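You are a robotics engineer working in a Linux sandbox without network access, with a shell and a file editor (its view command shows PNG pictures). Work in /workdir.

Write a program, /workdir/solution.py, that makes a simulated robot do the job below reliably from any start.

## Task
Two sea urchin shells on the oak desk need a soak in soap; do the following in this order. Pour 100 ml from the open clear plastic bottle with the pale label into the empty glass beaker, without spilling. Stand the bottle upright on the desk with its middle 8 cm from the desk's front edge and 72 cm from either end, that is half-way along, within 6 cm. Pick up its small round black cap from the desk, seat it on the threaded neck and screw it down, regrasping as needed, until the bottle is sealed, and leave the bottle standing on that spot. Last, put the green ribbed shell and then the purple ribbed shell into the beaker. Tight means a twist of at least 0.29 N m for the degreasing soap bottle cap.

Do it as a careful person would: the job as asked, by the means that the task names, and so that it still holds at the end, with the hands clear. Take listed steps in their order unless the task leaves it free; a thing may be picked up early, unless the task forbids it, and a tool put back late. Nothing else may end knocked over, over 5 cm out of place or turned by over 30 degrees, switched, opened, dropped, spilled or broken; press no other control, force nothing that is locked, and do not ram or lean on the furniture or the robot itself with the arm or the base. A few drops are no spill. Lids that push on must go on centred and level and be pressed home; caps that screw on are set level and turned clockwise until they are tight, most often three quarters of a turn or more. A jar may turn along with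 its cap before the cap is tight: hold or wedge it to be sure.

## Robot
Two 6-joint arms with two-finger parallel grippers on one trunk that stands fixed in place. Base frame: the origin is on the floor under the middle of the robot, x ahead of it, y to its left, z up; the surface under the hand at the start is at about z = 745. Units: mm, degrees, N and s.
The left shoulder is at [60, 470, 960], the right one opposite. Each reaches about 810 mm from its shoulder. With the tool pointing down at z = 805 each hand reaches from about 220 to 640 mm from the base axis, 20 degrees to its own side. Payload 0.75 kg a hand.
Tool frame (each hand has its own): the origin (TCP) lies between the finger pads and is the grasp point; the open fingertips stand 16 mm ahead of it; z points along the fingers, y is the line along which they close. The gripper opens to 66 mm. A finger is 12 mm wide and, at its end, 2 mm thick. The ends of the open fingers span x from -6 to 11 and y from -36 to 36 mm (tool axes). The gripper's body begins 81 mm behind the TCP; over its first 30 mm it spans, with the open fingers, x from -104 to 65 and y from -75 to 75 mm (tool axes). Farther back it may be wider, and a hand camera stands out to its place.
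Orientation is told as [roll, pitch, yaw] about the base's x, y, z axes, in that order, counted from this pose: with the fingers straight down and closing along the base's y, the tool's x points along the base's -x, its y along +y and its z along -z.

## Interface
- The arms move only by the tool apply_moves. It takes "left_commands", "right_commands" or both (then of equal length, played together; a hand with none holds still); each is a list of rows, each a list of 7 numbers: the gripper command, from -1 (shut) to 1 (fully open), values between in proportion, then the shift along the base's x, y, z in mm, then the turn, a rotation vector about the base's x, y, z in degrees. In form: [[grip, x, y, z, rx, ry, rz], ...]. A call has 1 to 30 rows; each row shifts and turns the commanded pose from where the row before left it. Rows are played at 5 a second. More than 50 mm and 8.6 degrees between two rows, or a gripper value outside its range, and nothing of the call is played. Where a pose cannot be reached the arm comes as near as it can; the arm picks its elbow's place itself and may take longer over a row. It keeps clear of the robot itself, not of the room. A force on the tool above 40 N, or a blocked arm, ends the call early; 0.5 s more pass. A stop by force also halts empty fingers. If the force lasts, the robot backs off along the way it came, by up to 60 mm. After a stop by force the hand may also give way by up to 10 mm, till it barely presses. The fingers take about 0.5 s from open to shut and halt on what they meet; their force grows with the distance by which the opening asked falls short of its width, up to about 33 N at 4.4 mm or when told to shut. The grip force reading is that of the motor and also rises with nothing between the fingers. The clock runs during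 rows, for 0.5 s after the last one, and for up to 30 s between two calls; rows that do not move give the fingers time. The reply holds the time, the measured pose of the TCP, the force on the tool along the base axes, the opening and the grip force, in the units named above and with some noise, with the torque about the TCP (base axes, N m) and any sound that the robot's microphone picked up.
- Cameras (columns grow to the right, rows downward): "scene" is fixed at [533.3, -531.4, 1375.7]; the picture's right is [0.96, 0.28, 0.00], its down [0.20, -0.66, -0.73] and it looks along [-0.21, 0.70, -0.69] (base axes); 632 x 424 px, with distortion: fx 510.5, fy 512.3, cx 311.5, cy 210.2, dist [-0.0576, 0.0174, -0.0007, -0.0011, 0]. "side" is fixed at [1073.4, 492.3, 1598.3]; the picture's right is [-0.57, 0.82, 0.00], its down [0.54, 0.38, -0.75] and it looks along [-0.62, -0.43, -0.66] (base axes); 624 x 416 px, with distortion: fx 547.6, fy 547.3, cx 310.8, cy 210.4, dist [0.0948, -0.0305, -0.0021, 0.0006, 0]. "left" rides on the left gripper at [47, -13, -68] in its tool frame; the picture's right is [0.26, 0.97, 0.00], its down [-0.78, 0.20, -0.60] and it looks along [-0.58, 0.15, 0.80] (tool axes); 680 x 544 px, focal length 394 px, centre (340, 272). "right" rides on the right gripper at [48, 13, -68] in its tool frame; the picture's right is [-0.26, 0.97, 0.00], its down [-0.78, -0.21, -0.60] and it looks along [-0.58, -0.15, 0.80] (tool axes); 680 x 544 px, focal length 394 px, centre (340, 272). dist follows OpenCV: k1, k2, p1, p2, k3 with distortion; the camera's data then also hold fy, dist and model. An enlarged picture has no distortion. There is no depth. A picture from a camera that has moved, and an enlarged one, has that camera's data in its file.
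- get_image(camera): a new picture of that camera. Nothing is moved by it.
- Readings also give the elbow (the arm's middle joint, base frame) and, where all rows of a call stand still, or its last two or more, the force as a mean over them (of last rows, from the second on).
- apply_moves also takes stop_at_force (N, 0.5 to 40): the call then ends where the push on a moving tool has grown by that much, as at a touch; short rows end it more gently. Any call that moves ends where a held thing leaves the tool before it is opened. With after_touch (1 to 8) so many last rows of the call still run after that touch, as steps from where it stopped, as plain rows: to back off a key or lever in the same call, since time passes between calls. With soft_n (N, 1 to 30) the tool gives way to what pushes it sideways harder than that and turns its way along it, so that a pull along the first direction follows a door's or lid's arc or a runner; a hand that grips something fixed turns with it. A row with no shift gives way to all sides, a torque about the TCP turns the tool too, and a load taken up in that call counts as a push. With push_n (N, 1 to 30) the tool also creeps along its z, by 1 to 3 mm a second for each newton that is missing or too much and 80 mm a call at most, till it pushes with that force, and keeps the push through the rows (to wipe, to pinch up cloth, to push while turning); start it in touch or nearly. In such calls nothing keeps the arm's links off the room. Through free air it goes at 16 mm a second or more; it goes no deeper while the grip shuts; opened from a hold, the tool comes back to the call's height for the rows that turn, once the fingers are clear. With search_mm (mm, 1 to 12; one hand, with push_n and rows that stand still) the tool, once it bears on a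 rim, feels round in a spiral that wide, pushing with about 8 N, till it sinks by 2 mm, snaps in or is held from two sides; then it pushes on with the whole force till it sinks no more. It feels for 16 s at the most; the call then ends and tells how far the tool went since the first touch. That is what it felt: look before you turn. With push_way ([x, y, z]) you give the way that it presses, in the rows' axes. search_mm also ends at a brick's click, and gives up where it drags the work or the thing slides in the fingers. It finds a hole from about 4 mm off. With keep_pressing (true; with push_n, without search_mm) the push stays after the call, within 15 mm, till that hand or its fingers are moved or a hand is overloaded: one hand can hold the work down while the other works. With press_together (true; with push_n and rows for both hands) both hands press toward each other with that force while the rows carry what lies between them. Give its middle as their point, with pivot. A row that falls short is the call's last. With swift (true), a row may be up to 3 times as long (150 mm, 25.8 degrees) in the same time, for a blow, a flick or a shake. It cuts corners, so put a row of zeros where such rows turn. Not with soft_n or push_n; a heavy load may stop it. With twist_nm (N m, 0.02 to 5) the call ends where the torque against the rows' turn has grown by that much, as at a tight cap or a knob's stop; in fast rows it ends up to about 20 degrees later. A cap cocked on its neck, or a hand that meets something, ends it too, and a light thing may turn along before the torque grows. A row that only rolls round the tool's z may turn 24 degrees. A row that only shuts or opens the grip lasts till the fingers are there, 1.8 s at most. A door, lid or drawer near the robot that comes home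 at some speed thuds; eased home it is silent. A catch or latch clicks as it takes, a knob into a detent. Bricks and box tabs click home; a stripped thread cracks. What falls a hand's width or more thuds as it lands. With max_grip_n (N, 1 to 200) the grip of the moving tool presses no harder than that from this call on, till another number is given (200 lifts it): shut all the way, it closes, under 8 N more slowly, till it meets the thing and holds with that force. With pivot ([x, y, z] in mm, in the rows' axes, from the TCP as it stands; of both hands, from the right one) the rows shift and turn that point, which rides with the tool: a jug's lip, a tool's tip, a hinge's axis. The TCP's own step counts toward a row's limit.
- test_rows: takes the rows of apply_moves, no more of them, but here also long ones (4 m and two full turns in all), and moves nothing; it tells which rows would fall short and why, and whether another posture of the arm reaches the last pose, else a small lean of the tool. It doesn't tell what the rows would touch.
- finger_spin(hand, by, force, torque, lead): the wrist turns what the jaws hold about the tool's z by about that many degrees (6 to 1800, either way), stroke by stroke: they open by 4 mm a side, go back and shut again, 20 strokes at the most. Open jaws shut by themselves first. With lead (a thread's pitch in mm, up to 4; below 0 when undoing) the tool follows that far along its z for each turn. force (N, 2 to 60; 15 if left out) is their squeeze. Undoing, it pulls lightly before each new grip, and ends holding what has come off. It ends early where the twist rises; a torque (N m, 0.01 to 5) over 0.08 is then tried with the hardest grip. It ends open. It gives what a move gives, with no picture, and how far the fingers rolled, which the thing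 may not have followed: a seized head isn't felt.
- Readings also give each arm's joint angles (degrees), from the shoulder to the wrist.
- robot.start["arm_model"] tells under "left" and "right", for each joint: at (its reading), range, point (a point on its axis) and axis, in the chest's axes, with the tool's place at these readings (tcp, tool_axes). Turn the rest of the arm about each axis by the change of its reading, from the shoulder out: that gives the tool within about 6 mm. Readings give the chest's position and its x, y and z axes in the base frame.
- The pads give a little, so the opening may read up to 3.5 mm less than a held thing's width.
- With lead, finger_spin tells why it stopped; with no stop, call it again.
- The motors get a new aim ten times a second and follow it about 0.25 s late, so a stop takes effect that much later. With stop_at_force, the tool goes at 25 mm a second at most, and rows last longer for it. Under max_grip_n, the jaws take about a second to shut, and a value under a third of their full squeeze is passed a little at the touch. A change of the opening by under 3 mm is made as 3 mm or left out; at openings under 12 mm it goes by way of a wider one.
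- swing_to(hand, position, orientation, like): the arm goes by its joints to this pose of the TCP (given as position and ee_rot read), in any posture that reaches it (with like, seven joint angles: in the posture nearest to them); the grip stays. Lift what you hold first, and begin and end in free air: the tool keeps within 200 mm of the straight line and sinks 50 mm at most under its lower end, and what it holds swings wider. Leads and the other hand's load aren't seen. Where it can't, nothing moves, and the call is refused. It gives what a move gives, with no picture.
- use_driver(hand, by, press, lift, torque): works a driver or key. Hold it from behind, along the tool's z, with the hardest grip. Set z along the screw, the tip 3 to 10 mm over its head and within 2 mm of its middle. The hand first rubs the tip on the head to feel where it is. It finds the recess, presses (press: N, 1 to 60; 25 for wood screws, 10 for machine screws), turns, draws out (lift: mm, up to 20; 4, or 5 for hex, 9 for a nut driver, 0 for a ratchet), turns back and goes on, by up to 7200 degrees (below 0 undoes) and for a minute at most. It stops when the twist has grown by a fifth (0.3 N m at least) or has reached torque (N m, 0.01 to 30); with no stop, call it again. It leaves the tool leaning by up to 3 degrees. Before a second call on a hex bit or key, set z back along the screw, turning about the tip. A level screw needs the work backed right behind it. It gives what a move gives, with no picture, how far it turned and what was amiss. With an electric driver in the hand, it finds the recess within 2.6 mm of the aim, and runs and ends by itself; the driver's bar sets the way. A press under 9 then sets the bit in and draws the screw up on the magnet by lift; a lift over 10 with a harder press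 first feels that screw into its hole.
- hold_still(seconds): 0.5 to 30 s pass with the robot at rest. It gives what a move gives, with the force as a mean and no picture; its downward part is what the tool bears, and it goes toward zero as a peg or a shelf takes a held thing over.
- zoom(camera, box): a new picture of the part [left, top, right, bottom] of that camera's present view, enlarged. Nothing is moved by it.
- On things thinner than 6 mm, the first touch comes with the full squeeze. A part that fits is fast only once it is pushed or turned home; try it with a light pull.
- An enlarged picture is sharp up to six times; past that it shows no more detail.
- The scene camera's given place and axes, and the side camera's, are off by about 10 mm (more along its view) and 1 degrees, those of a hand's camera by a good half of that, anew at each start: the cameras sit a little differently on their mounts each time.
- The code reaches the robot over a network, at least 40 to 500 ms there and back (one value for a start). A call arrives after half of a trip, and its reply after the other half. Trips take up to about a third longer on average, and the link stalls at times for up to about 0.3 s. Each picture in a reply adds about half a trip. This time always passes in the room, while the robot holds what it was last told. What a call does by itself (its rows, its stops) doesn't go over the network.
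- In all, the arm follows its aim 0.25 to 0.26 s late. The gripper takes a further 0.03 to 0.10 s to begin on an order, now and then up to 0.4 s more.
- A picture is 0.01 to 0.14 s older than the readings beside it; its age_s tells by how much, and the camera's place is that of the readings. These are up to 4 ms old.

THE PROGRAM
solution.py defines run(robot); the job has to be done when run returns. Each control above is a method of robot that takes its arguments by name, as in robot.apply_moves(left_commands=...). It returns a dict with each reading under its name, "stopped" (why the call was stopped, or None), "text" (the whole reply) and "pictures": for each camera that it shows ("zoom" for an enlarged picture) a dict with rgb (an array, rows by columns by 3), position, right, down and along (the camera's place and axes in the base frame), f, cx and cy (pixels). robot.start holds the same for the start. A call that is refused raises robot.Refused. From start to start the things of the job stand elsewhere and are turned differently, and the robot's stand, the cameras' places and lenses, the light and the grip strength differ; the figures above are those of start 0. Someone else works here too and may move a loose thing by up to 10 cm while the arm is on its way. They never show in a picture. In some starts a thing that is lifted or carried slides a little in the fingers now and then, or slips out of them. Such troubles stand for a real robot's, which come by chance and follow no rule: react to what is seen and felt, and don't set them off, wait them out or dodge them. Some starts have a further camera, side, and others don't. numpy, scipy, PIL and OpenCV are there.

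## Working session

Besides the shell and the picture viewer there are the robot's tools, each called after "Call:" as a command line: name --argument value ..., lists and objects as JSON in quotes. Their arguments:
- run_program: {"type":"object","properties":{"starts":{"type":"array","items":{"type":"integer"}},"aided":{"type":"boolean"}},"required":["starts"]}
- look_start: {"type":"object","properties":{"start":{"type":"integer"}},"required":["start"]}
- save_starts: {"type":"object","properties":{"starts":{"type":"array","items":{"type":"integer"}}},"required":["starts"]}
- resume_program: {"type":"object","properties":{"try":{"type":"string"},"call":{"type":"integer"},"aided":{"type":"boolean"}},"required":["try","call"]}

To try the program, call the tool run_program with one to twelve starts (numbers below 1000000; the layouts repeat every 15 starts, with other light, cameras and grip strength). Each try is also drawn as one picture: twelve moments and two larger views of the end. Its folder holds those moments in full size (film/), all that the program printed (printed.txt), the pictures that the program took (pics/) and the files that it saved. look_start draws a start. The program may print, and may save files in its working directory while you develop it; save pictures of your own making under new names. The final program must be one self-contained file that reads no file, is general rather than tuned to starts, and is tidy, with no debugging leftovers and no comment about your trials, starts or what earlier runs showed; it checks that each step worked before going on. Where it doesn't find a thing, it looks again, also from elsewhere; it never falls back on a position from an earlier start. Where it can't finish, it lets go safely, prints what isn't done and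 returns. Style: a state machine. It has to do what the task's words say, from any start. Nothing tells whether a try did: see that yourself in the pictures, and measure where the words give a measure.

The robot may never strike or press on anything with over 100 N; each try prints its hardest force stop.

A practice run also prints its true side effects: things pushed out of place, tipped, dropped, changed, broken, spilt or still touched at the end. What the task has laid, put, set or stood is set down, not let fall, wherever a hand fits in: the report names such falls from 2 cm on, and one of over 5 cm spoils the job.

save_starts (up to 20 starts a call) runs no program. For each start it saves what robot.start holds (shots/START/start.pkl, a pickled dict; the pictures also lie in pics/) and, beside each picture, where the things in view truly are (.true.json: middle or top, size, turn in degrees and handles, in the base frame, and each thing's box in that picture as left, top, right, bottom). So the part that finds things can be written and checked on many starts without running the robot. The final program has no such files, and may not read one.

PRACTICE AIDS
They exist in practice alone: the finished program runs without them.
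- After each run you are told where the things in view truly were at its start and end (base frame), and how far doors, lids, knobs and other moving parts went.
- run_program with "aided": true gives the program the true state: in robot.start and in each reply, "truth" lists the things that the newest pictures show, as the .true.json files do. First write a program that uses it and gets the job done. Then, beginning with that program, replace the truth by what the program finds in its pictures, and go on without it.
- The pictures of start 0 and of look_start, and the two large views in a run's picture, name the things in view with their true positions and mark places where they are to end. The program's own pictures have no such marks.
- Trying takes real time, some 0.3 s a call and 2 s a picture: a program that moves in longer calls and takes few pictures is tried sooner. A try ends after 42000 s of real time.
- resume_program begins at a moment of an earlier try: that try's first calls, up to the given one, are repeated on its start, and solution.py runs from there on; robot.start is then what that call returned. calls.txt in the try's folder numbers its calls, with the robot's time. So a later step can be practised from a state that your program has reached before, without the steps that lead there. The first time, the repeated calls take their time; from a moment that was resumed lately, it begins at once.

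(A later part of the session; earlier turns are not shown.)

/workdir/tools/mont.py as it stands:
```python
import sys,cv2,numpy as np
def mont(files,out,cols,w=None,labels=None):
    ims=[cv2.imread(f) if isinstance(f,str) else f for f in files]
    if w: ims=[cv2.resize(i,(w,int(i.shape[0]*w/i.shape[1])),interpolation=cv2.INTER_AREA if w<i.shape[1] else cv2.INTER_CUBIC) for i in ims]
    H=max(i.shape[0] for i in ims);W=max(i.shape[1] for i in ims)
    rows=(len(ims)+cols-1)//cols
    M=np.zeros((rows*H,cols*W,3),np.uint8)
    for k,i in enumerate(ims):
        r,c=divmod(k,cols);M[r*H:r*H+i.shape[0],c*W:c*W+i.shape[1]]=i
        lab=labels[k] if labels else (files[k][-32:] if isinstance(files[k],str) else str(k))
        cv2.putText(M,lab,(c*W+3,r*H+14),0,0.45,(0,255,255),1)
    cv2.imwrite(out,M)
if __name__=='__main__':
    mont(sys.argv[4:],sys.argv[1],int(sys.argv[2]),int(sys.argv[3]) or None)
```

View /tmp/z40.png

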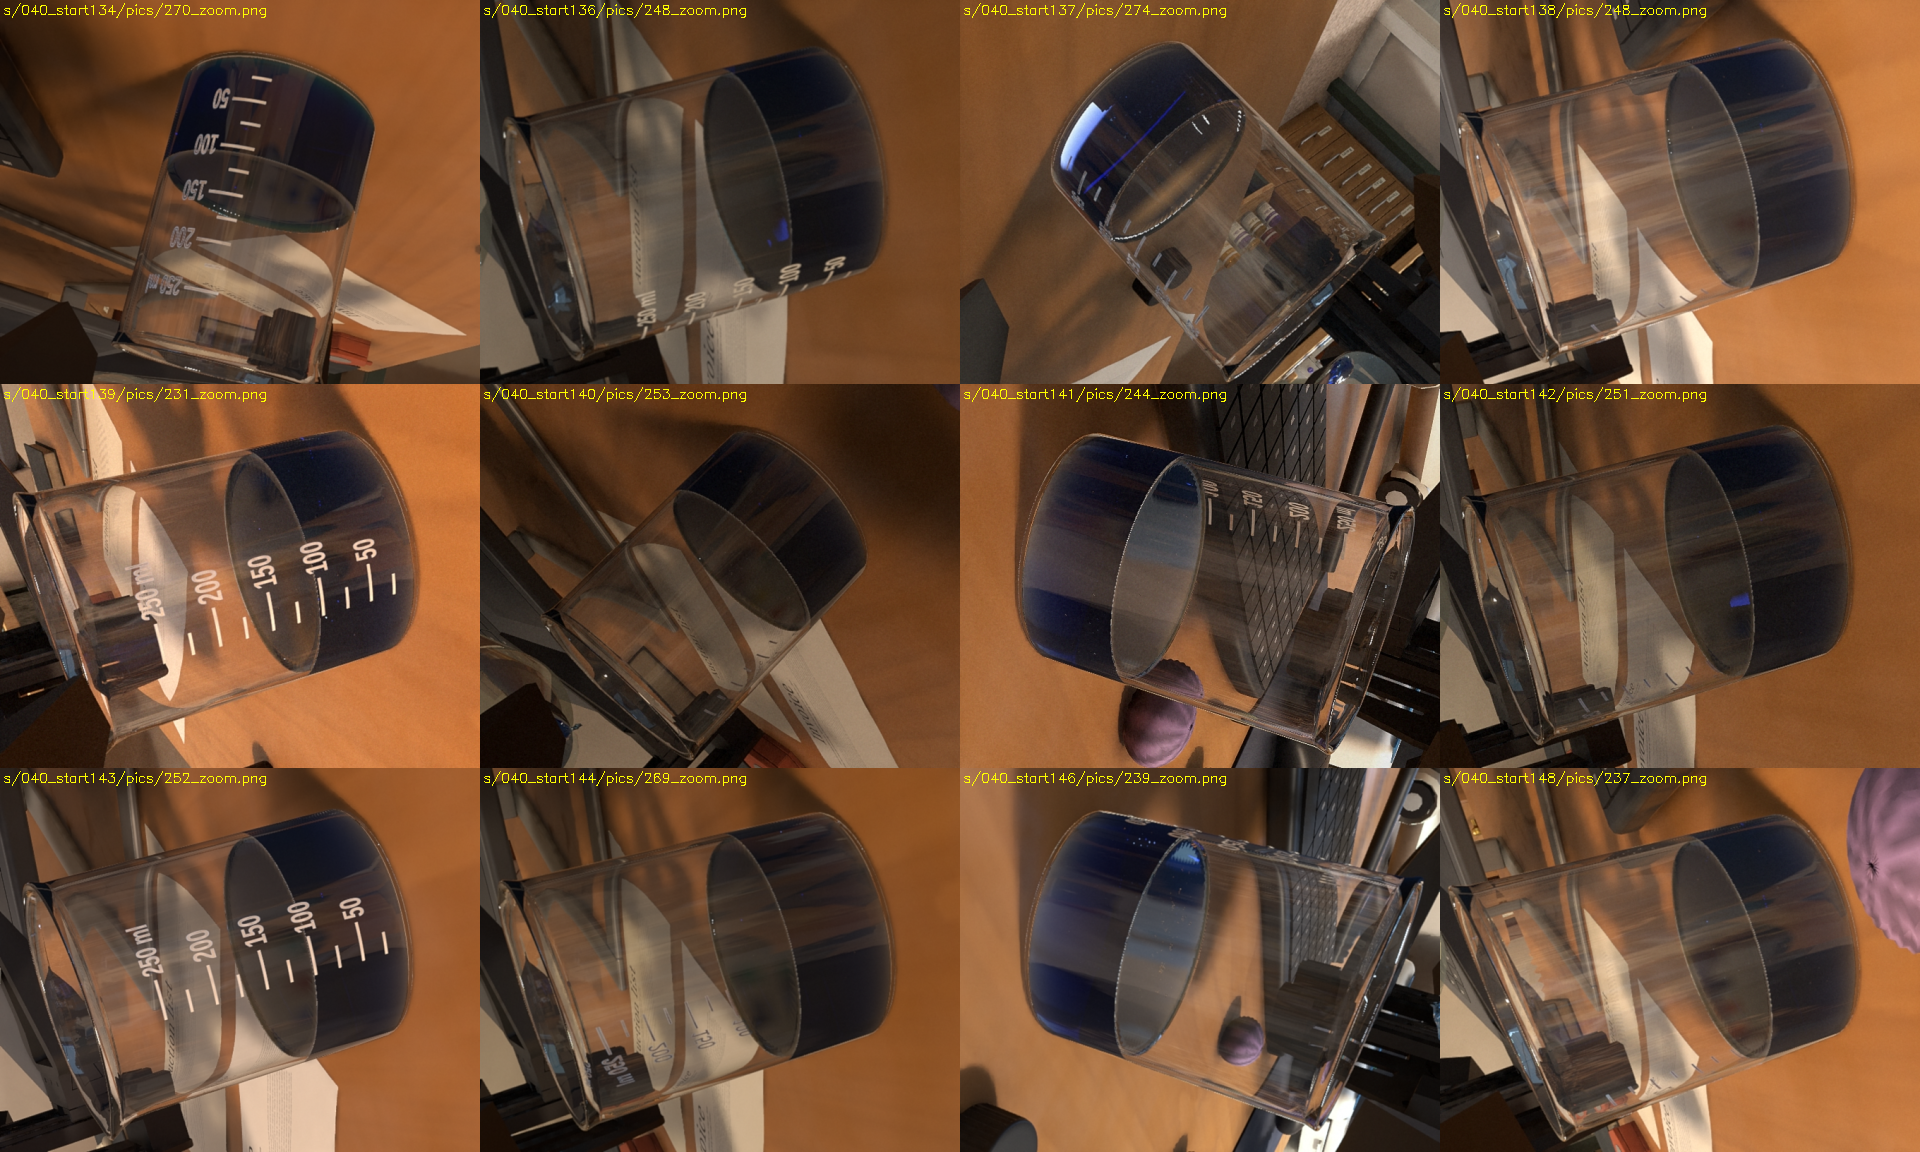

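```bash
cd /workdir && cmp solution.py /tmp/v7.py && tail -3 solution.py
```

```text
def run(robot):
    Job(robot).run()
```

Call:
run_program --starts '[145,147,149,150,151,152,153,154,156,159,161,163]'

```text
start 145: the program ran to its end; ended at 728 s after 391 calls; force stops 0; side effects: none; picture: runs/043_start145/film.png
truly, at the start (base frame, mm): degreasing soap bottle middle [390.0, 48.0, 824.0], turned 37.0 degrees; lab beaker middle [433.0, 253.0, 792.0], turned -115.0 degrees; desk top top [590.0, 210.0, 745.0], turned -90.0 degrees; sea urchin shell middle [487.0, 0.0, 757.0], turned -124.0 degrees; sea urchin shell middle [428.0, 143.0, 757.0], turned 105.0 degrees; degreasing soap bottle cap middle [330.0, 320.0, 753.0], turned -90.0 degrees; folded invoice middle [385.0, 505.0, 745.0], its own corners [[271.0, 534.0, 745.0], [441.0, 401.0, 745.0], [499.0, 476.0, 745.0], [330.0, 609.0, 745.0]], 100% lying open
truly, at the end (base frame, mm): degreasing soap bottle middle [314.0, 190.0, 824.0], turned 16.0 degrees; lab beaker middle [433.0, 253.0, 792.0], turned -115.0 degrees; desk top top [590.0, 210.0, 745.0], turned -90.0 degrees; sea urchin shell middle [422.0, 251.0, 780.0], turned -111.0 degrees; sea urchin shell middle [447.0, 248.0, 788.0], turned 116.0 degrees; degreasing soap bottle cap middle [314.0, 190.0, 899.0], turned 25.0 degrees; folded invoice middle [385.0, 505.0, 745.0], its own corners [[271.0, 534.0, 745.0], [441.0, 401.0, 745.0], [499.0, 476.0, 745.0], [330.0, 609.0, 745.0]], 100% lying open; earbud case lid middle [339.0, 700.0, 765.0], turned to -0.0 degrees (shut 0.0, open 110.0); leaflet middle [460.0, 585.0, 745.0], its own corners [[356.0, 617.0, 745.0], [509.0, 488.0, 745.0], [564.0,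 553.0, 745.0], [411.0, 682.0, 745.0]], 100% lying open; earbud case middle [340.0, 700.0, 753.0], turned -78.0 degrees
truly, parts that move: earbud case lid turns from 0 (shut) to 110 (open) degrees: -0 at the start, -0 to -0 on the way, -0 at the end; laptop power button slides from 0 (shut) to 3 (open) mm: -0 at the start, -0 to -0 on the way, -0 at the end; laptop lid turns from 0 (shut) to 125 (open) degrees: 97 at the start, 97 to 97 on the way, 97 at the end; wide monitor power button slides from 0 (shut) to 3 (open) mm: -0 at the start, -0 to -0 on the way, -0 at the end
Poured 97 ml.
Setback in inspect: the bottle has been moved
Setback in inspect: the bottle has been moved
The job is done.

start 147: the program ran to its end; ended at 1004 s after 552 calls; force stops 0; side effects: none; picture: runs/043_start147/film.png
truly, at the start (base frame, mm): degreasing soap bottle middle [392.0, -66.0, 824.0], turned -62.0 degrees; lab beaker middle [606.0, -68.0, 792.0], turned 69.0 degrees; desk top top [672.0, -163.0, 745.0], turned -135.0 degrees; sea urchin shell middle [405.0, -285.0, 757.0], turned -108.0 degrees; sea urchin shell middle [535.0, -176.0, 757.0], turned 130.0 degrees; degreasing soap bottle cap middle [566.0, 99.0, 753.0], turned -135.0 degrees; mouse mat middle [339.0, -481.0, 746.0], turned -139.0 degrees
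truly, at the end (base frame, mm): degreasing soap bottle middle [481.0, 20.0, 824.0], turned -61.0 degrees; lab beaker middle [606.0, -68.0, 792.0], turned 69.0 degrees; desk top top [672.0, -163.0, 745.0], turned -135.0 degrees; sea urchin shell middle [596.0, -68.0, 783.0], turned -103.0 degrees; sea urchin shell middle [623.0, -66.0, 788.0], turned 106.0 degrees; desk lamp shade middle [439.0, -749.0, 1059.0], turned to -0.0 degrees (shut -10.0, open 45.0); computer mouse middle [389.0, -502.0, 767.0], turned -65.0 degrees; mouse mat middle [339.0, -481.0, 746.0], turned -139.0 degrees; wide monitor power button middle [508.0, -650.0, 861.0], slid to -0.0 (shut 0.0, open 3.0); desk lamp lower arm middle [385.0, -831.0, 930.0], turned to -0.0 degrees (shut -30.0, open 20.0); desk lamp switch middle [367.0, -770.0, 783.0], turned to -0.0 degrees (shut 0.0, open 50.0)
truly, parts that move: desk lamp lower arm turns from -30 (shut) to 20 (open) degrees: -0 at the start, -0 to -0 on the way, -0 at the end; desk lamp switch turns from 0 (shut) to 50 (open) degrees: -0 at the start, -0 to -0 on the way, -0 at the end; desk lamp shade turns from -10 (shut) to 45 (open) degrees: -0 at the start, -0 to -0 on the way, -0 at the end; desk lamp upper arm turns from -30 (shut) to 40 (open) degrees: -0 at the start, -0 to -0 on the way, -0 at the end; wide monitor power button slides from 0 (shut) to 3 (open) mm: -0 at the start, -0 to -0 on the way, -0 at the end; earbud case lid turns from 0 (shut) to 110 (open) degrees: -0 at the start, -0 to -0 on the way, -0 at the end; right desk pedestal first drawer slides from 0 (shut) to 459 (open) mm: 0 at the start, 0 to 0 on the way, 0 at the end
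Setback in aim_bottle: the bottle has slid in the fingers
Poured 104 ml.
Setback in take_shell: the green shell is no longer where it was
The job is done.

start 149: the program ran to its end; ended at 839 s after 463 calls; force stops 0; side effects: none; picture: runs/043_start149/film.png
truly, at the start (base frame, mm): degreasing soap bottle middle [323.0, 75.0, 824.0], turned 89.0 degrees; lab beaker middle [462.0, 258.0, 792.0], turned 29.0 degrees; desk top top [590.0, 210.0, 745.0], turned -90.0 degrees; sea urchin shell middle [420.0, 58.0, 757.0], turned 84.0 degrees; sea urchin shell middle [497.0, 110.0, 757.0], turned -126.0 degrees; degreasing soap bottle cap middle [330.0, 320.0, 753.0], turned -90.0 degrees
truly, at the end (base frame, mm): degreasing soap bottle middle [332.0, 202.0, 824.0], turned 95.0 degrees; lab beaker middle [462.0, 258.0, 792.0], turned 29.0 degrees; desk top top [590.0, 210.0, 745.0], turned -90.0 degrees; sea urchin shell middle [472.0, 264.0, 782.0], turned 109.0 degrees; sea urchin shell middle [450.0, 251.0, 787.0], turned -87.0 degrees; degreasing soap bottle cap middle [332.0, 202.0, 899.0], turned 0.0 degrees; folded invoice middle [385.0, 505.0, 745.0], its own corners [[271.0, 534.0, 745.0], [441.0, 401.0, 745.0], [499.0, 476.0, 745.0], [330.0, 609.0, 745.0]], 100% lying open; earbud case lid middle [339.0, 700.0, 765.0], turned to -0.0 degrees (shut 0.0, open 110.0); leaflet middle [460.0, 585.0, 745.0], its own corners [[356.0, 617.0, 745.0], [509.0, 488.0, 745.0], [564.0, 553.0, 745.0], [411.0, 682.0, 745.0]], 100% lying open; earbud case middle [340.0, 700.0, 753.0], turned -78.0 degrees
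truly, parts that move: earbud case lid turns from 0 (shut) to 110 (open) degrees: -0 at the start, -0 to -0 on the way, -0 at the end; wide monitor power button slides from 0 (shut) to 3 (open) mm: -0 at the start, -0 to -0 on the way, -0 at the end; laptop lid turns from 0 (shut) to 125 (open) degrees: 97 at the start, 97 to 97 on the way, 97 at the end; desk lamp lower arm turns from -30 (shut) to 20 (open) degrees: -0 at the start, -0 to -0 on the way, -0 at the end; laptop power button slides from 0 (shut) to 3 (open) mm: -0 at the start, -0 to -0 on the way, -0 at the end
Poured 98 ml.
Setback in take_shell: the green shell is no longer where it was
The job is done.

start 150: the program ran to its end; ended at 993 s after 508 calls; force stops 0; side effects: none; picture: runs/043_start150/film.png
truly, at the start (base frame, mm): degreasing soap bottle middle [459.0, -39.0, 824.0], turned 43.0 degrees; lab beaker middle [625.0, 99.0, 792.0], turned -152.0 degrees; desk top top [672.0, -92.0, 745.0], turned -135.0 degrees; sea urchin shell middle [450.0, -164.0, 757.0], turned 66.0 degrees; sea urchin shell middle [523.0, -81.0, 757.0], turned 39.0 degrees; degreasing soap bottle cap middle [566.0, 170.0, 753.0], turned -135.0 degrees
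truly, at the end (base frame, mm): degreasing soap bottle middle [486.0, 90.0, 824.0], turned 49.0 degrees; lab beaker middle [625.0, 99.0, 792.0], turned -152.0 degrees; desk top top [672.0, -92.0, 745.0], turned -135.0 degrees; sea urchin shell middle [628.0, 88.0, 783.0], turned 85.0 degrees; sea urchin shell middle [614.0, 113.0, 788.0], turned 39.0 degrees; desk lamp shade middle [439.0, -678.0, 1059.0], turned to -0.0 degrees (shut -10.0, open 45.0); desk lamp upper arm middle [384.0, -762.0, 1115.0], turned to -0.0 degrees (shut -30.0, open 40.0); wide monitor power button middle [508.0, -579.0, 861.0], slid to -0.0 (shut 0.0, open 3.0); desk lamp lower arm middle [385.0, -760.0, 930.0], turned to -0.0 degrees (shut -30.0, open 20.0); computer mouse middle [389.0, -431.0, 767.0], turned -65.0 degrees; mouse mat middle [339.0, -410.0, 746.0], turned -139.0 degrees; desk lamp switch middle [367.0, -699.0, 783.0], turned to -0.0 degrees (shut 0.0, open 50.0); desk lamp middle [407.0, -739.0, 770.0], turned -135.0 degrees
truly, parts that move: desk lamp shade turns from -10 (shut) to 45 (open) degrees: -0 at the start, -0 to -0 on the way, -0 at the end; desk lamp upper arm turns from -30 (shut) to 40 (open) degrees: -0 at the start, -0 to -0 on the way, -0 at the end; desk lamp lower arm turns from -30 (shut) to 20 (open) degrees: -0 at the start, -0 to -0 on the way, -0 at the end; desk lamp switch turns from 0 (shut) to 50 (open) degrees: -0 at the start, -0 to -0 on the way, -0 at the end; wide monitor power button slides from 0 (shut) to 3 (open) mm: -0 at the start, -0 to -0 on the way, -0 at the end; earbud case lid turns from 0 (shut) to 110 (open) degrees: -0 at the start, -0 to -0 on the way, -0 at the end; laptop lid turns from 0 (shut) to 125 (open) degrees: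 97 at the start, 97 to 97 on the way, 97 at the end
Poured 103 ml.
Setback in take_shell: the green shell is no longer where it was
The job is done.

start 151: the program ran to its end; ended at 882 s after 464 calls; force stops 0; side effects: none; picture: runs/043_start151/film.png
truly, at the start (base frame, mm): degreasing soap bottle middle [397.0, 89.0, 824.0], turned 48.0 degrees; lab beaker middle [510.0, 349.0, 792.0], turned -56.0 degrees; desk top top [640.0, 210.0, 745.0], turned -90.0 degrees; sea urchin shell middle [506.0, -53.0, 757.0], turned -96.0 degrees; sea urchin shell middle [555.0, 114.0, 757.0], turned 70.0 degrees; degreasing soap bottle cap middle [380.0, 320.0, 753.0], turned -90.0 degrees
truly, at the end (base frame, mm): degreasing soap bottle middle [374.0, 196.0, 824.0], turned 50.0 degrees; lab beaker middle [510.0, 349.0, 792.0], turned -56.0 degrees; desk top top [640.0, 210.0, 745.0], turned -90.0 degrees; sea urchin shell middle [522.0, 349.0, 781.0], turned -64.0 degrees; sea urchin shell middle [495.0, 347.0, 785.0], turned 102.0 degrees; degreasing soap bottle cap middle [374.0, 196.0, 899.0], turned -5.0 degrees; folded invoice middle [435.0, 505.0, 745.0], its own corners [[321.0, 534.0, 745.0], [491.0, 401.0, 745.0], [549.0, 476.0, 745.0], [380.0, 609.0, 745.0]], 100% lying open; earbud case lid middle [389.0, 700.0, 765.0], turned to -0.0 degrees (shut 0.0, open 110.0); leaflet middle [510.0, 585.0, 745.0], its own corners [[406.0, 617.0, 745.0], [559.0, 488.0, 745.0], [614.0, 553.0, 745.0], [461.0, 682.0, 745.0]], 100% lying open; earbud case middle [390.0, 700.0, 753.0], turned -78.0 degrees
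truly, parts that move: earbud case lid turns from 0 (shut) to 110 (open) degrees: -0 at the start, -0 to -0 on the way, -0 at the end; desk lamp shade turns from -10 (shut) to 45 (open) degrees: -0 at the start, -0 to -0 on the way, -0 at the end; desk lamp lower arm turns from -30 (shut) to 20 (open) degrees: -0 at the start, -0 to -0 on the way, -0 at the end; desk lamp switch turns from 0 (shut) to 50 (open) degrees: -0 at the start, -0 to -0 on the way, -0 at the end; laptop lid turns from 0 (shut) to 125 (open) degrees: 97 at the start, 97 to 97 on the way, 97 at the end; laptop power button slides from 0 (shut) to 3 (open) mm: -0 at the start, -0 to -0 on the way, -0 at the end; right desk pedestal first drawer slides from 0 (shut) to 459 (open) mm: 0 at the start, 0 to 0 on the way, 0 at the end; wide monitor power button slides from 0 (shut) to 3 (open) mm: -0 at the start, -0 to -0 on the way, -0 at the end
Setback in aim_bottle: the bottle has slipped out of the fingers
Poured 94 ml.
The job is done.

start 152: the program ran to its end; ended at 905 s after 443 calls; force stops 0; side effects: none; picture: runs/043_start152/film.png
truly, at the start (base frame, mm): degreasing soap bottle middle [430.0, -4.0, 824.0], turned -11.0 degrees; lab beaker middle [547.0, 20.0, 792.0], turned 39.0 degrees; desk top top [672.0, -92.0, 745.0], turned -135.0 degrees; sea urchin shell middle [349.0, -168.0, 757.0], turned -42.0 degrees; sea urchin shell middle [503.0, -81.0, 757.0], turned 104.0 degrees; mouse mat middle [339.0, -410.0, 746.0], turned -139.0 degrees; degreasing soap bottle cap middle [566.0, 170.0, 753.0], turned -135.0 degrees; computer mouse middle [389.0, -431.0, 767.0], turned -65.0 degrees; keyboard middle [658.0, -155.0, 753.0], turned -134.0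 degrees
truly, at the end (base frame, mm): degreasing soap bottle middle [450.0, 90.0, 824.0], turned 8.0 degrees; lab beaker middle [547.0, 20.0, 792.0], turned 39.0 degrees; desk top top [672.0, -92.0, 745.0], turned -135.0 degrees; sea urchin shell middle [541.0, 28.0, 780.0], turned -42.0 degrees; sea urchin shell middle [558.0, 10.0, 788.0], turned 132.0 degrees; desk lamp shade middle [439.0, -678.0, 1059.0], turned to -0.0 degrees (shut -10.0, open 45.0); wide monitor power button middle [509.0, -579.0, 861.0], slid to -0.0 (shut 0.0, open 3.0); desk lamp lower arm middle [386.0, -760.0, 930.0], turned to -0.0 degrees (shut -30.0, open 20.0); computer mouse middle [389.0, -431.0, 767.0], turned -65.0 degrees; mouse mat middle [339.0, -410.0, 746.0], turned -139.0 degrees; desk lamp switch middle [367.0, -699.0, 783.0], turned to -0.0 degrees (shut 0.0, open 50.0); desk lamp middle [407.0, -739.0, 770.0], turned -135.0 degrees
truly, parts that move: desk lamp shade turns from -10 (shut) to 45 (open) degrees: -0 at the start, -0 to -0 on the way, -0 at the end; desk lamp upper arm turns from -30 (shut) to 40 (open) degrees: -0 at the start, -0 to -0 on the way, -0 at the end; desk lamp lower arm turns from -30 (shut) to 20 (open) degrees: -0 at the start, -0 to -0 on the way, -0 at the end; desk lamp switch turns from 0 (shut) to 50 (open) degrees: -0 at the start, -0 to -0 on the way, -0 at the end; wide monitor power button slides from 0 (shut) to 3 (open) mm: -0 at the start, -0 to -0 on the way, -0 at the end; earbud case lid turns from 0 (shut) to 110 (open) degrees: -0 at the start, -0 to -0 on the way, -0 at the end
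Poured 94 ml.
The job is done.

start 153: the program ran to its end; ended at 772 s after 428 calls; force stops 0; side effects: none; picture: runs/043_start153/film.png
truly, at the start (base frame, mm): degreasing soap bottle middle [419.0, 256.0, 824.0], turned 137.0 degrees; lab beaker middle [510.0, 262.0, 792.0], turned -90.0 degrees; desk top top [590.0, 210.0, 745.0], turned -90.0 degrees; sea urchin shell middle [444.0, 22.0, 757.0], turned -6.0 degrees; sea urchin shell middle [445.0, 124.0, 757.0], turned 112.0 degrees; degreasing soap bottle cap middle [330.0, 320.0, 753.0], turned -90.0 degrees; folded invoice middle [385.0, 505.0, 745.0], its own corners [[271.0, 534.0, 745.0], [440.0, 401.0, 745.0], [499.0, 476.0, 745.0], [330.0, 609.0, 745.0]], 100% lying open; leaflet middle [460.0, 585.0, 745.0], its own corners [[356.0, 617.0, 745.0], [509.0, 488.0, 745.0], [564.0, 553.0, 745.0], [411.0, 682.0, 745.0]], 100% lying open; mouse mat middle [580.0, -250.0, 746.0], turned -94.0 degrees; earbud case lid middle [339.0, 700.0, 765.0], turned to -0.0 degrees (shut 0.0, open 110.0); laptop middle [646.0, 640.0, 830.0], turned -40.0 degrees
truly, at the end (base frame, mm): degreasing soap bottle middle [339.0, 193.0, 824.0], turned 88.0 degrees; lab beaker middle [510.0, 262.0, 792.0], turned -90.0 degrees; desk top top [590.0, 210.0, 745.0], turned -90.0 degrees; sea urchin shell middle [519.0, 255.0, 782.0], turned 16.0 degrees; sea urchin shell middle [495.0, 265.0, 786.0], turned 114.0 degrees; degreasing soap bottle cap middle [339.0, 193.0, 899.0], turned -43.0 degrees; folded invoice middle [385.0, 505.0, 745.0], its own corners [[271.0, 534.0, 745.0], [440.0, 401.0, 745.0], [499.0, 476.0, 745.0], [330.0, 609.0, 745.0]], 100% lying open; leaflet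 middle [460.0, 585.0, 745.0], its own corners [[356.0, 617.0, 745.0], [509.0, 488.0, 745.0], [564.0, 553.0, 745.0], [411.0, 682.0, 745.0]], 100% lying open; earbud case lid middle [339.0, 700.0, 765.0], turned to -0.0 degrees (shut 0.0, open 110.0); earbud case middle [340.0, 700.0, 753.0], turned -78.0 degrees
truly, parts that move: earbud case lid turns from 0 (shut) to 110 (open) degrees: -0 at the start, -0 to -0 on the way, -0 at the end; desk lamp shade turns from -10 (shut) to 45 (open) degrees: -0 at the start, -0 to -0 on the way, -0 at the end; laptop lid turns from 0 (shut) to 125 (open) degrees: 97 at the start, 97 to 97 on the way, 97 at the end; desk lamp lower arm turns from -30 (shut) to 20 (open) degrees: -0 at the start, -0 to -0 on the way, -0 at the end; desk lamp switch turns from 0 (shut) to 50 (open) degrees: -0 at the start, -0 to -0 on the way, -0 at the end; laptop power button slides from 0 (shut) to 3 (open) mm: -0 at the start, -0 to -0 on the way, -0 at the end
Poured 100 ml.
The job is done.

start 154: the program ran to its end; ended at 940 s after 405 calls; force stops 0; side effects: none; picture: runs/043_start154/film.png
truly, at the start (base frame, mm): degreasing soap bottle middle [449.0, 250.0, 824.0], turned -173.0 degrees; lab beaker middle [534.0, 135.0, 792.0], turned 9.0 degrees; sea urchin shell middle [458.0, -26.0, 757.0], turned -39.0 degrees; sea urchin shell middle [425.0, 85.0, 757.0], turned -5.0 degrees; degreasing soap bottle cap middle [380.0, 270.0, 753.0], turned -90.0 degrees; folded invoice middle [435.0, 455.0, 745.0], its own corners [[321.0, 484.0, 745.0], [491.0, 351.0, 745.0], [549.0, 426.0, 745.0], [380.0, 559.0, 745.0]], 100% lying open; leaflet middle [510.0, 535.0, 745.0], its own corners [[406.0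, 567.0, 745.0], [559.0, 438.0, 745.0], [614.0, 503.0, 745.0], [461.0, 632.0, 745.0]], 100% lying open; earbud case lid middle [389.0, 650.0, 765.0], turned to -0.0 degrees (shut 0.0, open 110.0); earbud case middle [390.0, 650.0, 753.0], turned -78.0 degrees
truly, at the end (base frame, mm): degreasing soap bottle middle [359.0, 163.0, 824.0], turned -176.0 degrees; lab beaker middle [534.0, 135.0, 792.0], turned 9.0 degrees; sea urchin shell middle [532.0, 124.0, 782.0], turned -29.0 degrees; sea urchin shell middle [542.0, 151.0, 786.0], turned -5.0 degrees; folded invoice middle [435.0, 455.0, 745.0], its own corners [[321.0, 484.0, 745.0], [491.0, 351.0, 745.0], [549.0, 426.0, 745.0], [380.0, 559.0, 745.0]], 100% lying open; degreasing soap bottle cap middle [359.0, 163.0, 899.0], turned 4.0 degrees; leaflet middle [510.0, 535.0, 745.0], its own corners [[406.0, 567.0, 745.0], [559.0, 438.0, 745.0], [614.0, 503.0, 745.0], [461.0, 632.0, 745.0]], 100% lying open
truly, parts that move: earbud case lid turns from 0 (shut) to 110 (open) degrees: -0 at the start, -0 to -0 on the way, -0 at the end; desk lamp shade turns from -10 (shut) to 45 (open) degrees: -0 at the start, -0 to -0 on the way, -0 at the end; desk lamp upper arm turns from -30 (shut) to 40 (open) degrees: -0 at the start, -0 to -0 on the way, -0 at the end; desk lamp lower arm turns from -30 (shut) to 20 (open) degrees: -0 at the start, -0 to -0 on the way, -0 at the end; desk lamp switch turns from 0 (shut) to 50 (open) degrees: -0 at the start, -0 to -0 on the way, -0 at the end; laptop power button slides from 0 (shut) to 3 (open) mm: -0 at the start, -0 to -0 on the way, -0 at the end; wide monitor power button slides from 0 (shut) to 3 (open) mm: -0 at the start, -0 to -0 on the way, -0 at the end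; right desk pedestal first drawer slides from 0 (shut) to 459 (open) mm: 0 at the start, 0 to 0 on the way, 0 at the end
Poured 98 ml.
Setback in take_shell: the purple shell is no longer where it was
The job is done.

start 156: the program ran to its end; ended at 879 s after 450 calls; force stops 0; side effects: none; picture: runs/043_start156/film.png
truly, at the start (base frame, mm): degreasing soap bottle middle [439.0, -119.0, 824.0], turned 2.0 degrees; lab beaker middle [601.0, -107.0, 792.0], turned 41.0 degrees; desk top top [672.0, -163.0, 745.0], turned -135.0 degrees; sea urchin shell middle [438.0, -282.0, 757.0], turned 112.0 degrees; sea urchin shell middle [522.0, -185.0, 757.0], turned -111.0 degrees; degreasing soap bottle cap middle [566.0, 99.0, 753.0], turned -135.0 degrees
truly, at the end (base frame, mm): degreasing soap bottle middle [483.0, 24.0, 824.0], turned -9.0 degrees; lab beaker middle [601.0, -107.0, 792.0], turned 41.0 degrees; desk top top [672.0, -163.0, 745.0], turned -135.0 degrees; sea urchin shell middle [612.0, -102.0, 782.0], turned 110.0 degrees; sea urchin shell middle [589.0, -114.0, 788.0], turned -74.0 degrees; desk lamp shade middle [439.0, -749.0, 1059.0], turned to -0.0 degrees (shut -10.0, open 45.0); computer mouse middle [389.0, -502.0, 767.0], turned -65.0 degrees; mouse mat middle [340.0, -481.0, 746.0], turned -139.0 degrees; wide monitor power button middle [509.0, -650.0, 861.0], slid to -0.0 (shut 0.0, open 3.0); desk lamp lower arm middle [386.0, -831.0, 930.0], turned to -0.0 degrees (shut -30.0, open 20.0); desk lamp switch middle [367.0, -770.0, 783.0], turned to -0.0 degrees (shut 0.0, open 50.0)
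truly, parts that move: desk lamp shade turns from -10 (shut) to 45 (open) degrees: -0 at the start, -0 to -0 on the way, -0 at the end; wide monitor power button slides from 0 (shut) to 3 (open) mm: -0 at the start, -0 to -0 on the way, -0 at the end; desk lamp lower arm turns from -30 (shut) to 20 (open) degrees: -0 at the start, -0 to -0 on the way, -0 at the end; desk lamp switch turns from 0 (shut) to 50 (open) degrees: -0 at the start, -0 to -0 on the way, -0 at the end; desk lamp upper arm turns from -30 (shut) to 40 (open) degrees: -0 at the start, -0 to -0 on the way, -0 at the end; earbud case lid turns from 0 (shut) to 110 (open) degrees: -0 at the start, -0 to -0 on the way, -0 at the end
Poured 99 ml.
The job is done.

start 159: the program ran to its end; ended at 740 s after 411 calls; force stops 0; side effects: none; picture: runs/043_start159/film.png
truly, at the start (base frame, mm): degreasing soap bottle middle [496.0, 107.0, 824.0], turned -128.0 degrees; lab beaker middle [587.0, 247.0, 792.0], turned -141.0 degrees; desk top top [690.0, 160.0, 745.0], turned -90.0 degrees; sea urchin shell middle [471.0, 0.0, 757.0], turned -169.0 degrees; sea urchin shell middle [546.0, -20.0, 757.0], turned -138.0 degrees; degreasing soap bottle cap middle [430.0, 270.0, 753.0], turned -90.0 degrees
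truly, at the end (base frame, mm): degreasing soap bottle middle [430.0, 164.0, 824.0], turned -132.0 degrees; lab beaker middle [587.0, 247.0, 792.0], turned -141.0 degrees; desk top top [690.0, 160.0, 745.0], turned -90.0 degrees; sea urchin shell middle [593.0, 237.0, 781.0], turned -152.0 degrees; sea urchin shell middle [578.0, 258.0, 787.0], turned -116.0 degrees; earbud case lid middle [439.0, 650.0, 765.0], turned to -0.0 degrees (shut 0.0, open 110.0); folded invoice middle [485.0, 455.0, 745.0], its own corners [[371.0, 484.0, 745.0], [540.0, 351.0, 745.0], [599.0, 426.0, 745.0], [430.0, 559.0, 745.0]], 100% lying open; degreasing soap bottle cap middle [430.0, 164.0, 899.0], turned -3.0 degrees; leaflet middle [560.0, 535.0, 745.0], its own corners [[456.0, 567.0, 745.0], [609.0, 438.0, 745.0], [664.0, 503.0, 745.0], [511.0, 632.0, 745.0]], 100% lying open
truly, parts that move: earbud case lid turns from 0 (shut) to 110 (open) degrees: -0 at the start, -0 to -0 on the way, -0 at the end; laptop lid turns from 0 (shut) to 125 (open) degrees: 97 at the start, 97 to 97 on the way, 97 at the end; laptop power button slides from 0 (shut) to 3 (open) mm: -0 at the start, -0 to -0 on the way, -0 at the end; desk lamp shade turns from -10 (shut) to 45 (open) degrees: -0 at the start, -0 to -0 on the way, -0 at the end; desk lamp lower arm turns from -30 (shut) to 20 (open) degrees: -0 at the start, -0 to -0 on the way, -0 at the end; wide monitor power button slides from 0 (shut) to 3 (open) mm: -0 at the start, -0 to -0 on the way, -0 at the end
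Poured 98 ml.
The job is done.

start 161: the program ran to its end; ended at 1838 s after 677 calls; force stops 0; side effects: none; picture: runs/043_start161/film.png
truly, at the start (base frame, mm): degreasing soap bottle middle [427.0, -188.0, 824.0], turned -167.0 degrees; lab beaker middle [521.0, -63.0, 792.0], turned 96.0 degrees; desk top top [566.0, -269.0, 745.0], turned -135.0 degrees; sea urchin shell middle [337.0, -248.0, 757.0], turned -33.0 degrees; sea urchin shell middle [418.0, -291.0, 757.0], turned -135.0 degrees; degreasing soap bottle cap middle [460.0, -7.0, 753.0], turned -135.0 degrees; wide monitor middle [678.0, -508.0, 981.0], turned -135.0 degrees; keyboard middle [552.0, -332.0, 753.0], turned -134.0 degrees
truly, at the end (base frame, mm): degreasing soap bottle middle [374.0, -90.0, 824.0], turned -128.0 degrees; lab beaker middle [521.0, -63.0, 792.0], turned 96.0 degrees; desk top top [566.0, -269.0, 745.0], turned -135.0 degrees; sea urchin shell middle [337.0, -248.0, 757.0], turned -33.0 degrees; sea urchin shell middle [418.0, -291.0, 757.0], turned -135.0 degrees; computer mouse middle [283.0, -608.0, 767.0], turned -65.0 degrees; mouse mat middle [233.0, -587.0, 746.0], turned -139.0 degrees; wide monitor power button middle [402.0, -756.0, 861.0], slid to -0.0 (shut 0.0, open 3.0); wide monitor middle [678.0, -508.0, 981.0], turned -135.0 degrees; desk lamp shade middle [333.0, -855.0, 1059.0], turned to -0.0 degrees (shut -10.0, open 45.0); degreasing soap bottle cap middle [377.0, -93.0, 909.0], turned -92.0 degrees; keyboard middle [552.0, -332.0, 753.0], turned -134.0 degrees
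truly, parts that move: wide monitor power button slides from 0 (shut) to 3 (open) mm: -0 at the start, -0 to -0 on the way, -0 at the end; desk lamp shade turns from -10 (shut) to 45 (open) degrees: -0 at the start, -0 to -0 on the way, -0 at the end; earbud case lid turns from 0 (shut) to 110 (open) degrees: -0 at the start, -0 to -0 on the way, -0 at the end; laptop power button slides from 0 (shut) to 3 (open) mm: -0 at the start, -0 to -0 on the way, -0 at the end; laptop lid turns from 0 (shut) to 125 (open) degrees: 97 at the start, 97 to 97 on the way, 97 at the end; desk lamp switch turns from 0 (shut) to 50 (open) degrees: -0 at the start, -0 to -0 on the way, -0 at the end
Poured 98 ml.
Setback in screw_cap: the left arm was stopped: stopped in row 3 (left hand): the held thing left the tool; the commanded pose is now the measured one
Setback in screw_cap: the cap is not between the fingers
Setback in take_cap: the cap is no longer where it was
Setback in take_cap: the cap was not found
Setback in take_cap: the cap is no longer where it was
Setback in take_cap: the cap was not found
Setback in take_cap: the cap is no longer where it was
Setback in take_cap: the cap was not found
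Setback in take_cap: the cap is no longer where it was
Setback in take_cap: the cap was not found
Setback in take_cap: the cap is no longer where it was
Setback in take_cap: the cap was not found
Setback in take_cap: the cap is no longer where it was
Not done: screw the cap down; put the green shell into the beaker; put the purple shell into the beaker

start 163: the program ran to its end; ended at 853 s after 438 calls; force stops 0; side effects: none; picture: runs/043_start163/film.png
truly, at the start (base frame, mm): degreasing soap bottle middle [384.0, 169.0, 824.0], turned -142.0 degrees; lab beaker middle [501.0, 187.0, 792.0], turned -95.0 degrees; desk top top [590.0, 160.0, 745.0], turned -90.0 degrees; sea urchin shell middle [433.0, -16.0, 757.0], turned -133.0 degrees; sea urchin shell middle [511.0, 99.0, 757.0], turned 83.0 degrees; degreasing soap bottle cap middle [330.0, 270.0, 753.0], turned -90.0 degrees; folded invoice middle [385.0, 455.0, 745.0], its own corners [[271.0, 484.0, 745.0], [440.0, 351.0, 745.0], [499.0, 426.0, 745.0], [330.0, 559.0, 745.0]], 100% lying open; leaflet middle [460.0, 535.0, 745.0], its own corners [[356.0, 567.0, 745.0], [509.0, 438.0, 745.0], [564.0, 503.0, 745.0], [411.0, 632.0, 745.0]], 100% lying open
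truly, at the end (base frame, mm): degreasing soap bottle middle [342.0, 148.0, 824.0], turned -158.0 degrees; lab beaker middle [501.0, 187.0, 792.0], turned -95.0 degrees; desk top top [590.0, 160.0, 745.0], turned -90.0 degrees; sea urchin shell middle [510.0, 180.0, 781.0], turned -128.0 degrees; sea urchin shell middle [486.0, 189.0, 786.0], turned 28.0 degrees; folded invoice middle [385.0, 455.0, 745.0], its own corners [[271.0, 484.0, 745.0], [440.0, 351.0, 745.0], [499.0, 426.0, 745.0], [330.0, 559.0, 745.0]], 100% lying open; earbud case lid middle [339.0, 650.0, 765.0], turned to -0.0 degrees (shut 0.0, open 110.0); earbud case middle [340.0, 650.0, 753.0], turned -78.0 degrees; degreasing soap bottle cap middle [342.0, 148.0, 898.0], turned -37.0 degrees; leaflet middle [460.0, 535.0, 745.0], its own corners [[356.0, 567.0, 745.0], [509.0, 438.0, 745.0], [564.0, 503.0, 745.0], [411.0, 632.0, 745.0]], 100% lying open
truly, parts that move: earbud case lid turns from 0 (shut) to 110 (open) degrees: -0 at the start, -0 to -0 on the way, -0 at the end; desk lamp shade turns from -10 (shut) to 45 (open) degrees: -0 at the start, -0 to -0 on the way, -0 at the end; desk lamp upper arm turns from -30 (shut) to 40 (open) degrees: -0 at the start, -0 to -0 on the way, -0 at the end; desk lamp lower arm turns from -30 (shut) to 20 (open) degrees: -0 at the start, -0 to -0 on the way, -0 at the end; desk lamp switch turns from 0 (shut) to 50 (open) degrees: -0 at the start, -0 to -0 on the way, -0 at the end; laptop power button slides from 0 (shut) to 3 (open) mm: -0 at the start, -0 to -0 on the way, -0 at the end; laptop lid turns from 0 (shut) to 125 (open) degrees: 97 at the start, 97 to 97 on the way, 97 at the end
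Poured 94 ml.
Setback in take_shell: the green shell is no longer where it was
The job is done.
```

```bash
cd /workdir/runs/043_start161 && ls pics/*zoom.png | tail -1; ls pics | grep png | sed -n '235,300p' | tr '\n' ' '; echo; awk '$1>=240 && $1<=385 {printf "%s:%s:%s ", $1,$2,substr($4,1,3)}' calls.txt
```

```text
pics/230_zoom.png

240:550.4:app 241:551.9:app 242:557.7:app 243:557.9:get 244:561.9:app 245:563.5:app 246:565.0:app 247:565.2:get 248:567.8:app 249:569.3:app 250:569.5:get 251:571.4:app 252:572.9:app 253:574.8:app 254:579.1:app 255:581.3:app 256:581.5:get 257:588.5:app 258:590.0:app 259:590.2:get 260:592.8:app 261:594.3:app 262:594.5:get 263:596.8:app 264:598.3:app 265:599.8:app 266:601.4:app 267:602.9:app 268:604.4:app 269:605.9:app 270:606.1:get 271:608.3:app 272:609.9:app 273:611.4:app 274:612.9:app 275:614.4:app 276:615.9:app 277:617.5:app 278:617.7:get 279:619.9:app 280:621.4:app 281:622.9:app 282:624.4:app 283:626.0:app 284:627.5:app 285:629.0:app 286:629.2:get 287:630.1:get 288:632.8:app 289:649.7:app 290:650.6:swi 291:650.8:get 292:653.0:app 293:655.5:app 294:655.7:get 295:658.3:app 296:658.5:get 297:661.1:app 298:662.6:app 299:664.1:app 300:665.7:app 301:667.2:app 302:668.7:app 303:670.2:app 304:670.4:get 305:672.6:app 306:674.1:app 307:674.3:get 308:675.2:get 309:678.0:app 310:693.4:app 311:694.3:swi 312:694.5:get 313:697.3:app 314:698.8:app 315:700.3:app 316:702.7:app 317:704.0:app 318:705.3:app 319:706.7:app 320:707.6:swi 321:710.0:app 322:712.5:app 323:714.8:app 324:716.3:app 325:721.7:app 326:723.4:app 327:729.5:app 328:732.0:app 329:733.6:app 330:735.1:app 331:736.6:app 332:739.1:app 333:741.9:app 334:744.4:app 335:746.7:app 336:748.2:app 337:753.8:app 338:759.3:app 339:759.5:get 340:765.0:app 341:771.1:app 342:771.3:get 343:777.2:app 344:782.6:app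 345:782.8:get 346:787.9:app 347:789.9:app 348:792.5:app 349:794.4:app 350:795.9:app 351:799.1:app 352:800.4:swi 353:804.5:app 354:809.4:app 355:809.6:get 356:814.7:app 357:814.9:get 358:819.8:app 359:821.3:app 360:827.1:app 361:827.3:get 362:829.6:app 363:830.7:swi 364:831.8:swi 365:835.9:app 366:836.1:get 367:838.2:app 368:839.7:app 369:839.9:get 370:842.6:app 371:844.5:app 372:847.0:app 373:848.5:app 374:853.9:app 375:854.1:get 376:859.4:app 377:859.6:get 378:863.7:app 379:863.9:get 380:865.7:app 381:868.2:app 382:870.5:app 383:872.0:app 384:877.9:app 385:882.3:app 
```

View /workdir/runs/043_start161/film.png

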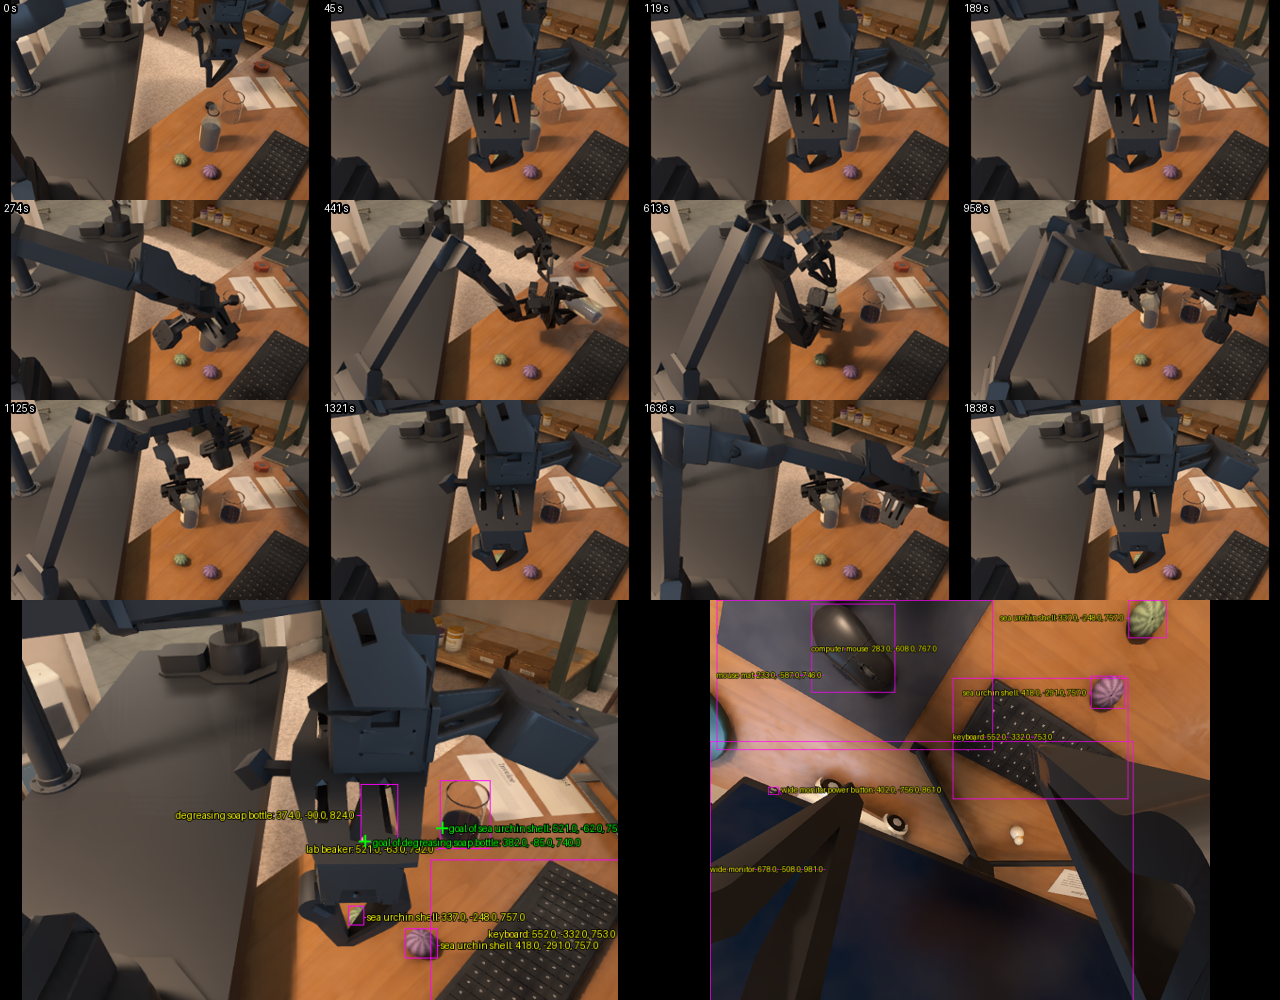

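```bash
cd /workdir/runs/043_start161 && ls pics | grep png | awk -F_ '$1>=230' | head -60 | tr '\n' ' '; F=$(ls pics/*.png | awk -F'[/_]' '$2>230' | sed -n '11,26p'); python ../../tools/mont.py /tmp/c161.png 4 480 $F; cat pics/$(ls pics | grep json | tail -1) | head -c 600
```

```text
230_zoom.png 236_right.png 238_right.png 240_right.png 242_right.png 244_right.png 246_right.png 261_left.png 266_right.png 270_right.png 274_right.png 281_left.png 285_left.png 288_left.png 295_left.png 298_left.png 301_left.png 309_left.png 318_left.png 326_left.png 327_left.png 332_left.png 335_left.png 337_left.png 345_left.png 348_left.png 349_left.png 354_left.png 382_left.png 386_left.png 389_left.png 399_right.png 402_right.png 406_left.png 411_left.png 414_left.png 420_right.png 423_right.png 425_right.png 432_right.png 435_right.png 439_right.png 442_right.png 445_right.png 448_right.png 451_right.png 455_right.png 458_right.png 461_right.png 464_right.png 467_right.png 471_right.png 474_right.png 477_right.png 481_right.png 483_right.png 485_right.png 493_right.png 496_right.png 499_right.png {"position": [607.5, -120.9, 901.4], "right": [0.7675, -0.4611, 0.4454], "down": [-0.599, -0.7632, 0.2421], "along": [0.2282, -0.4526, -0.862], "f": 394.5, "cx": 340.0, "cy": 272.0, "age_s": 0.109}
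```

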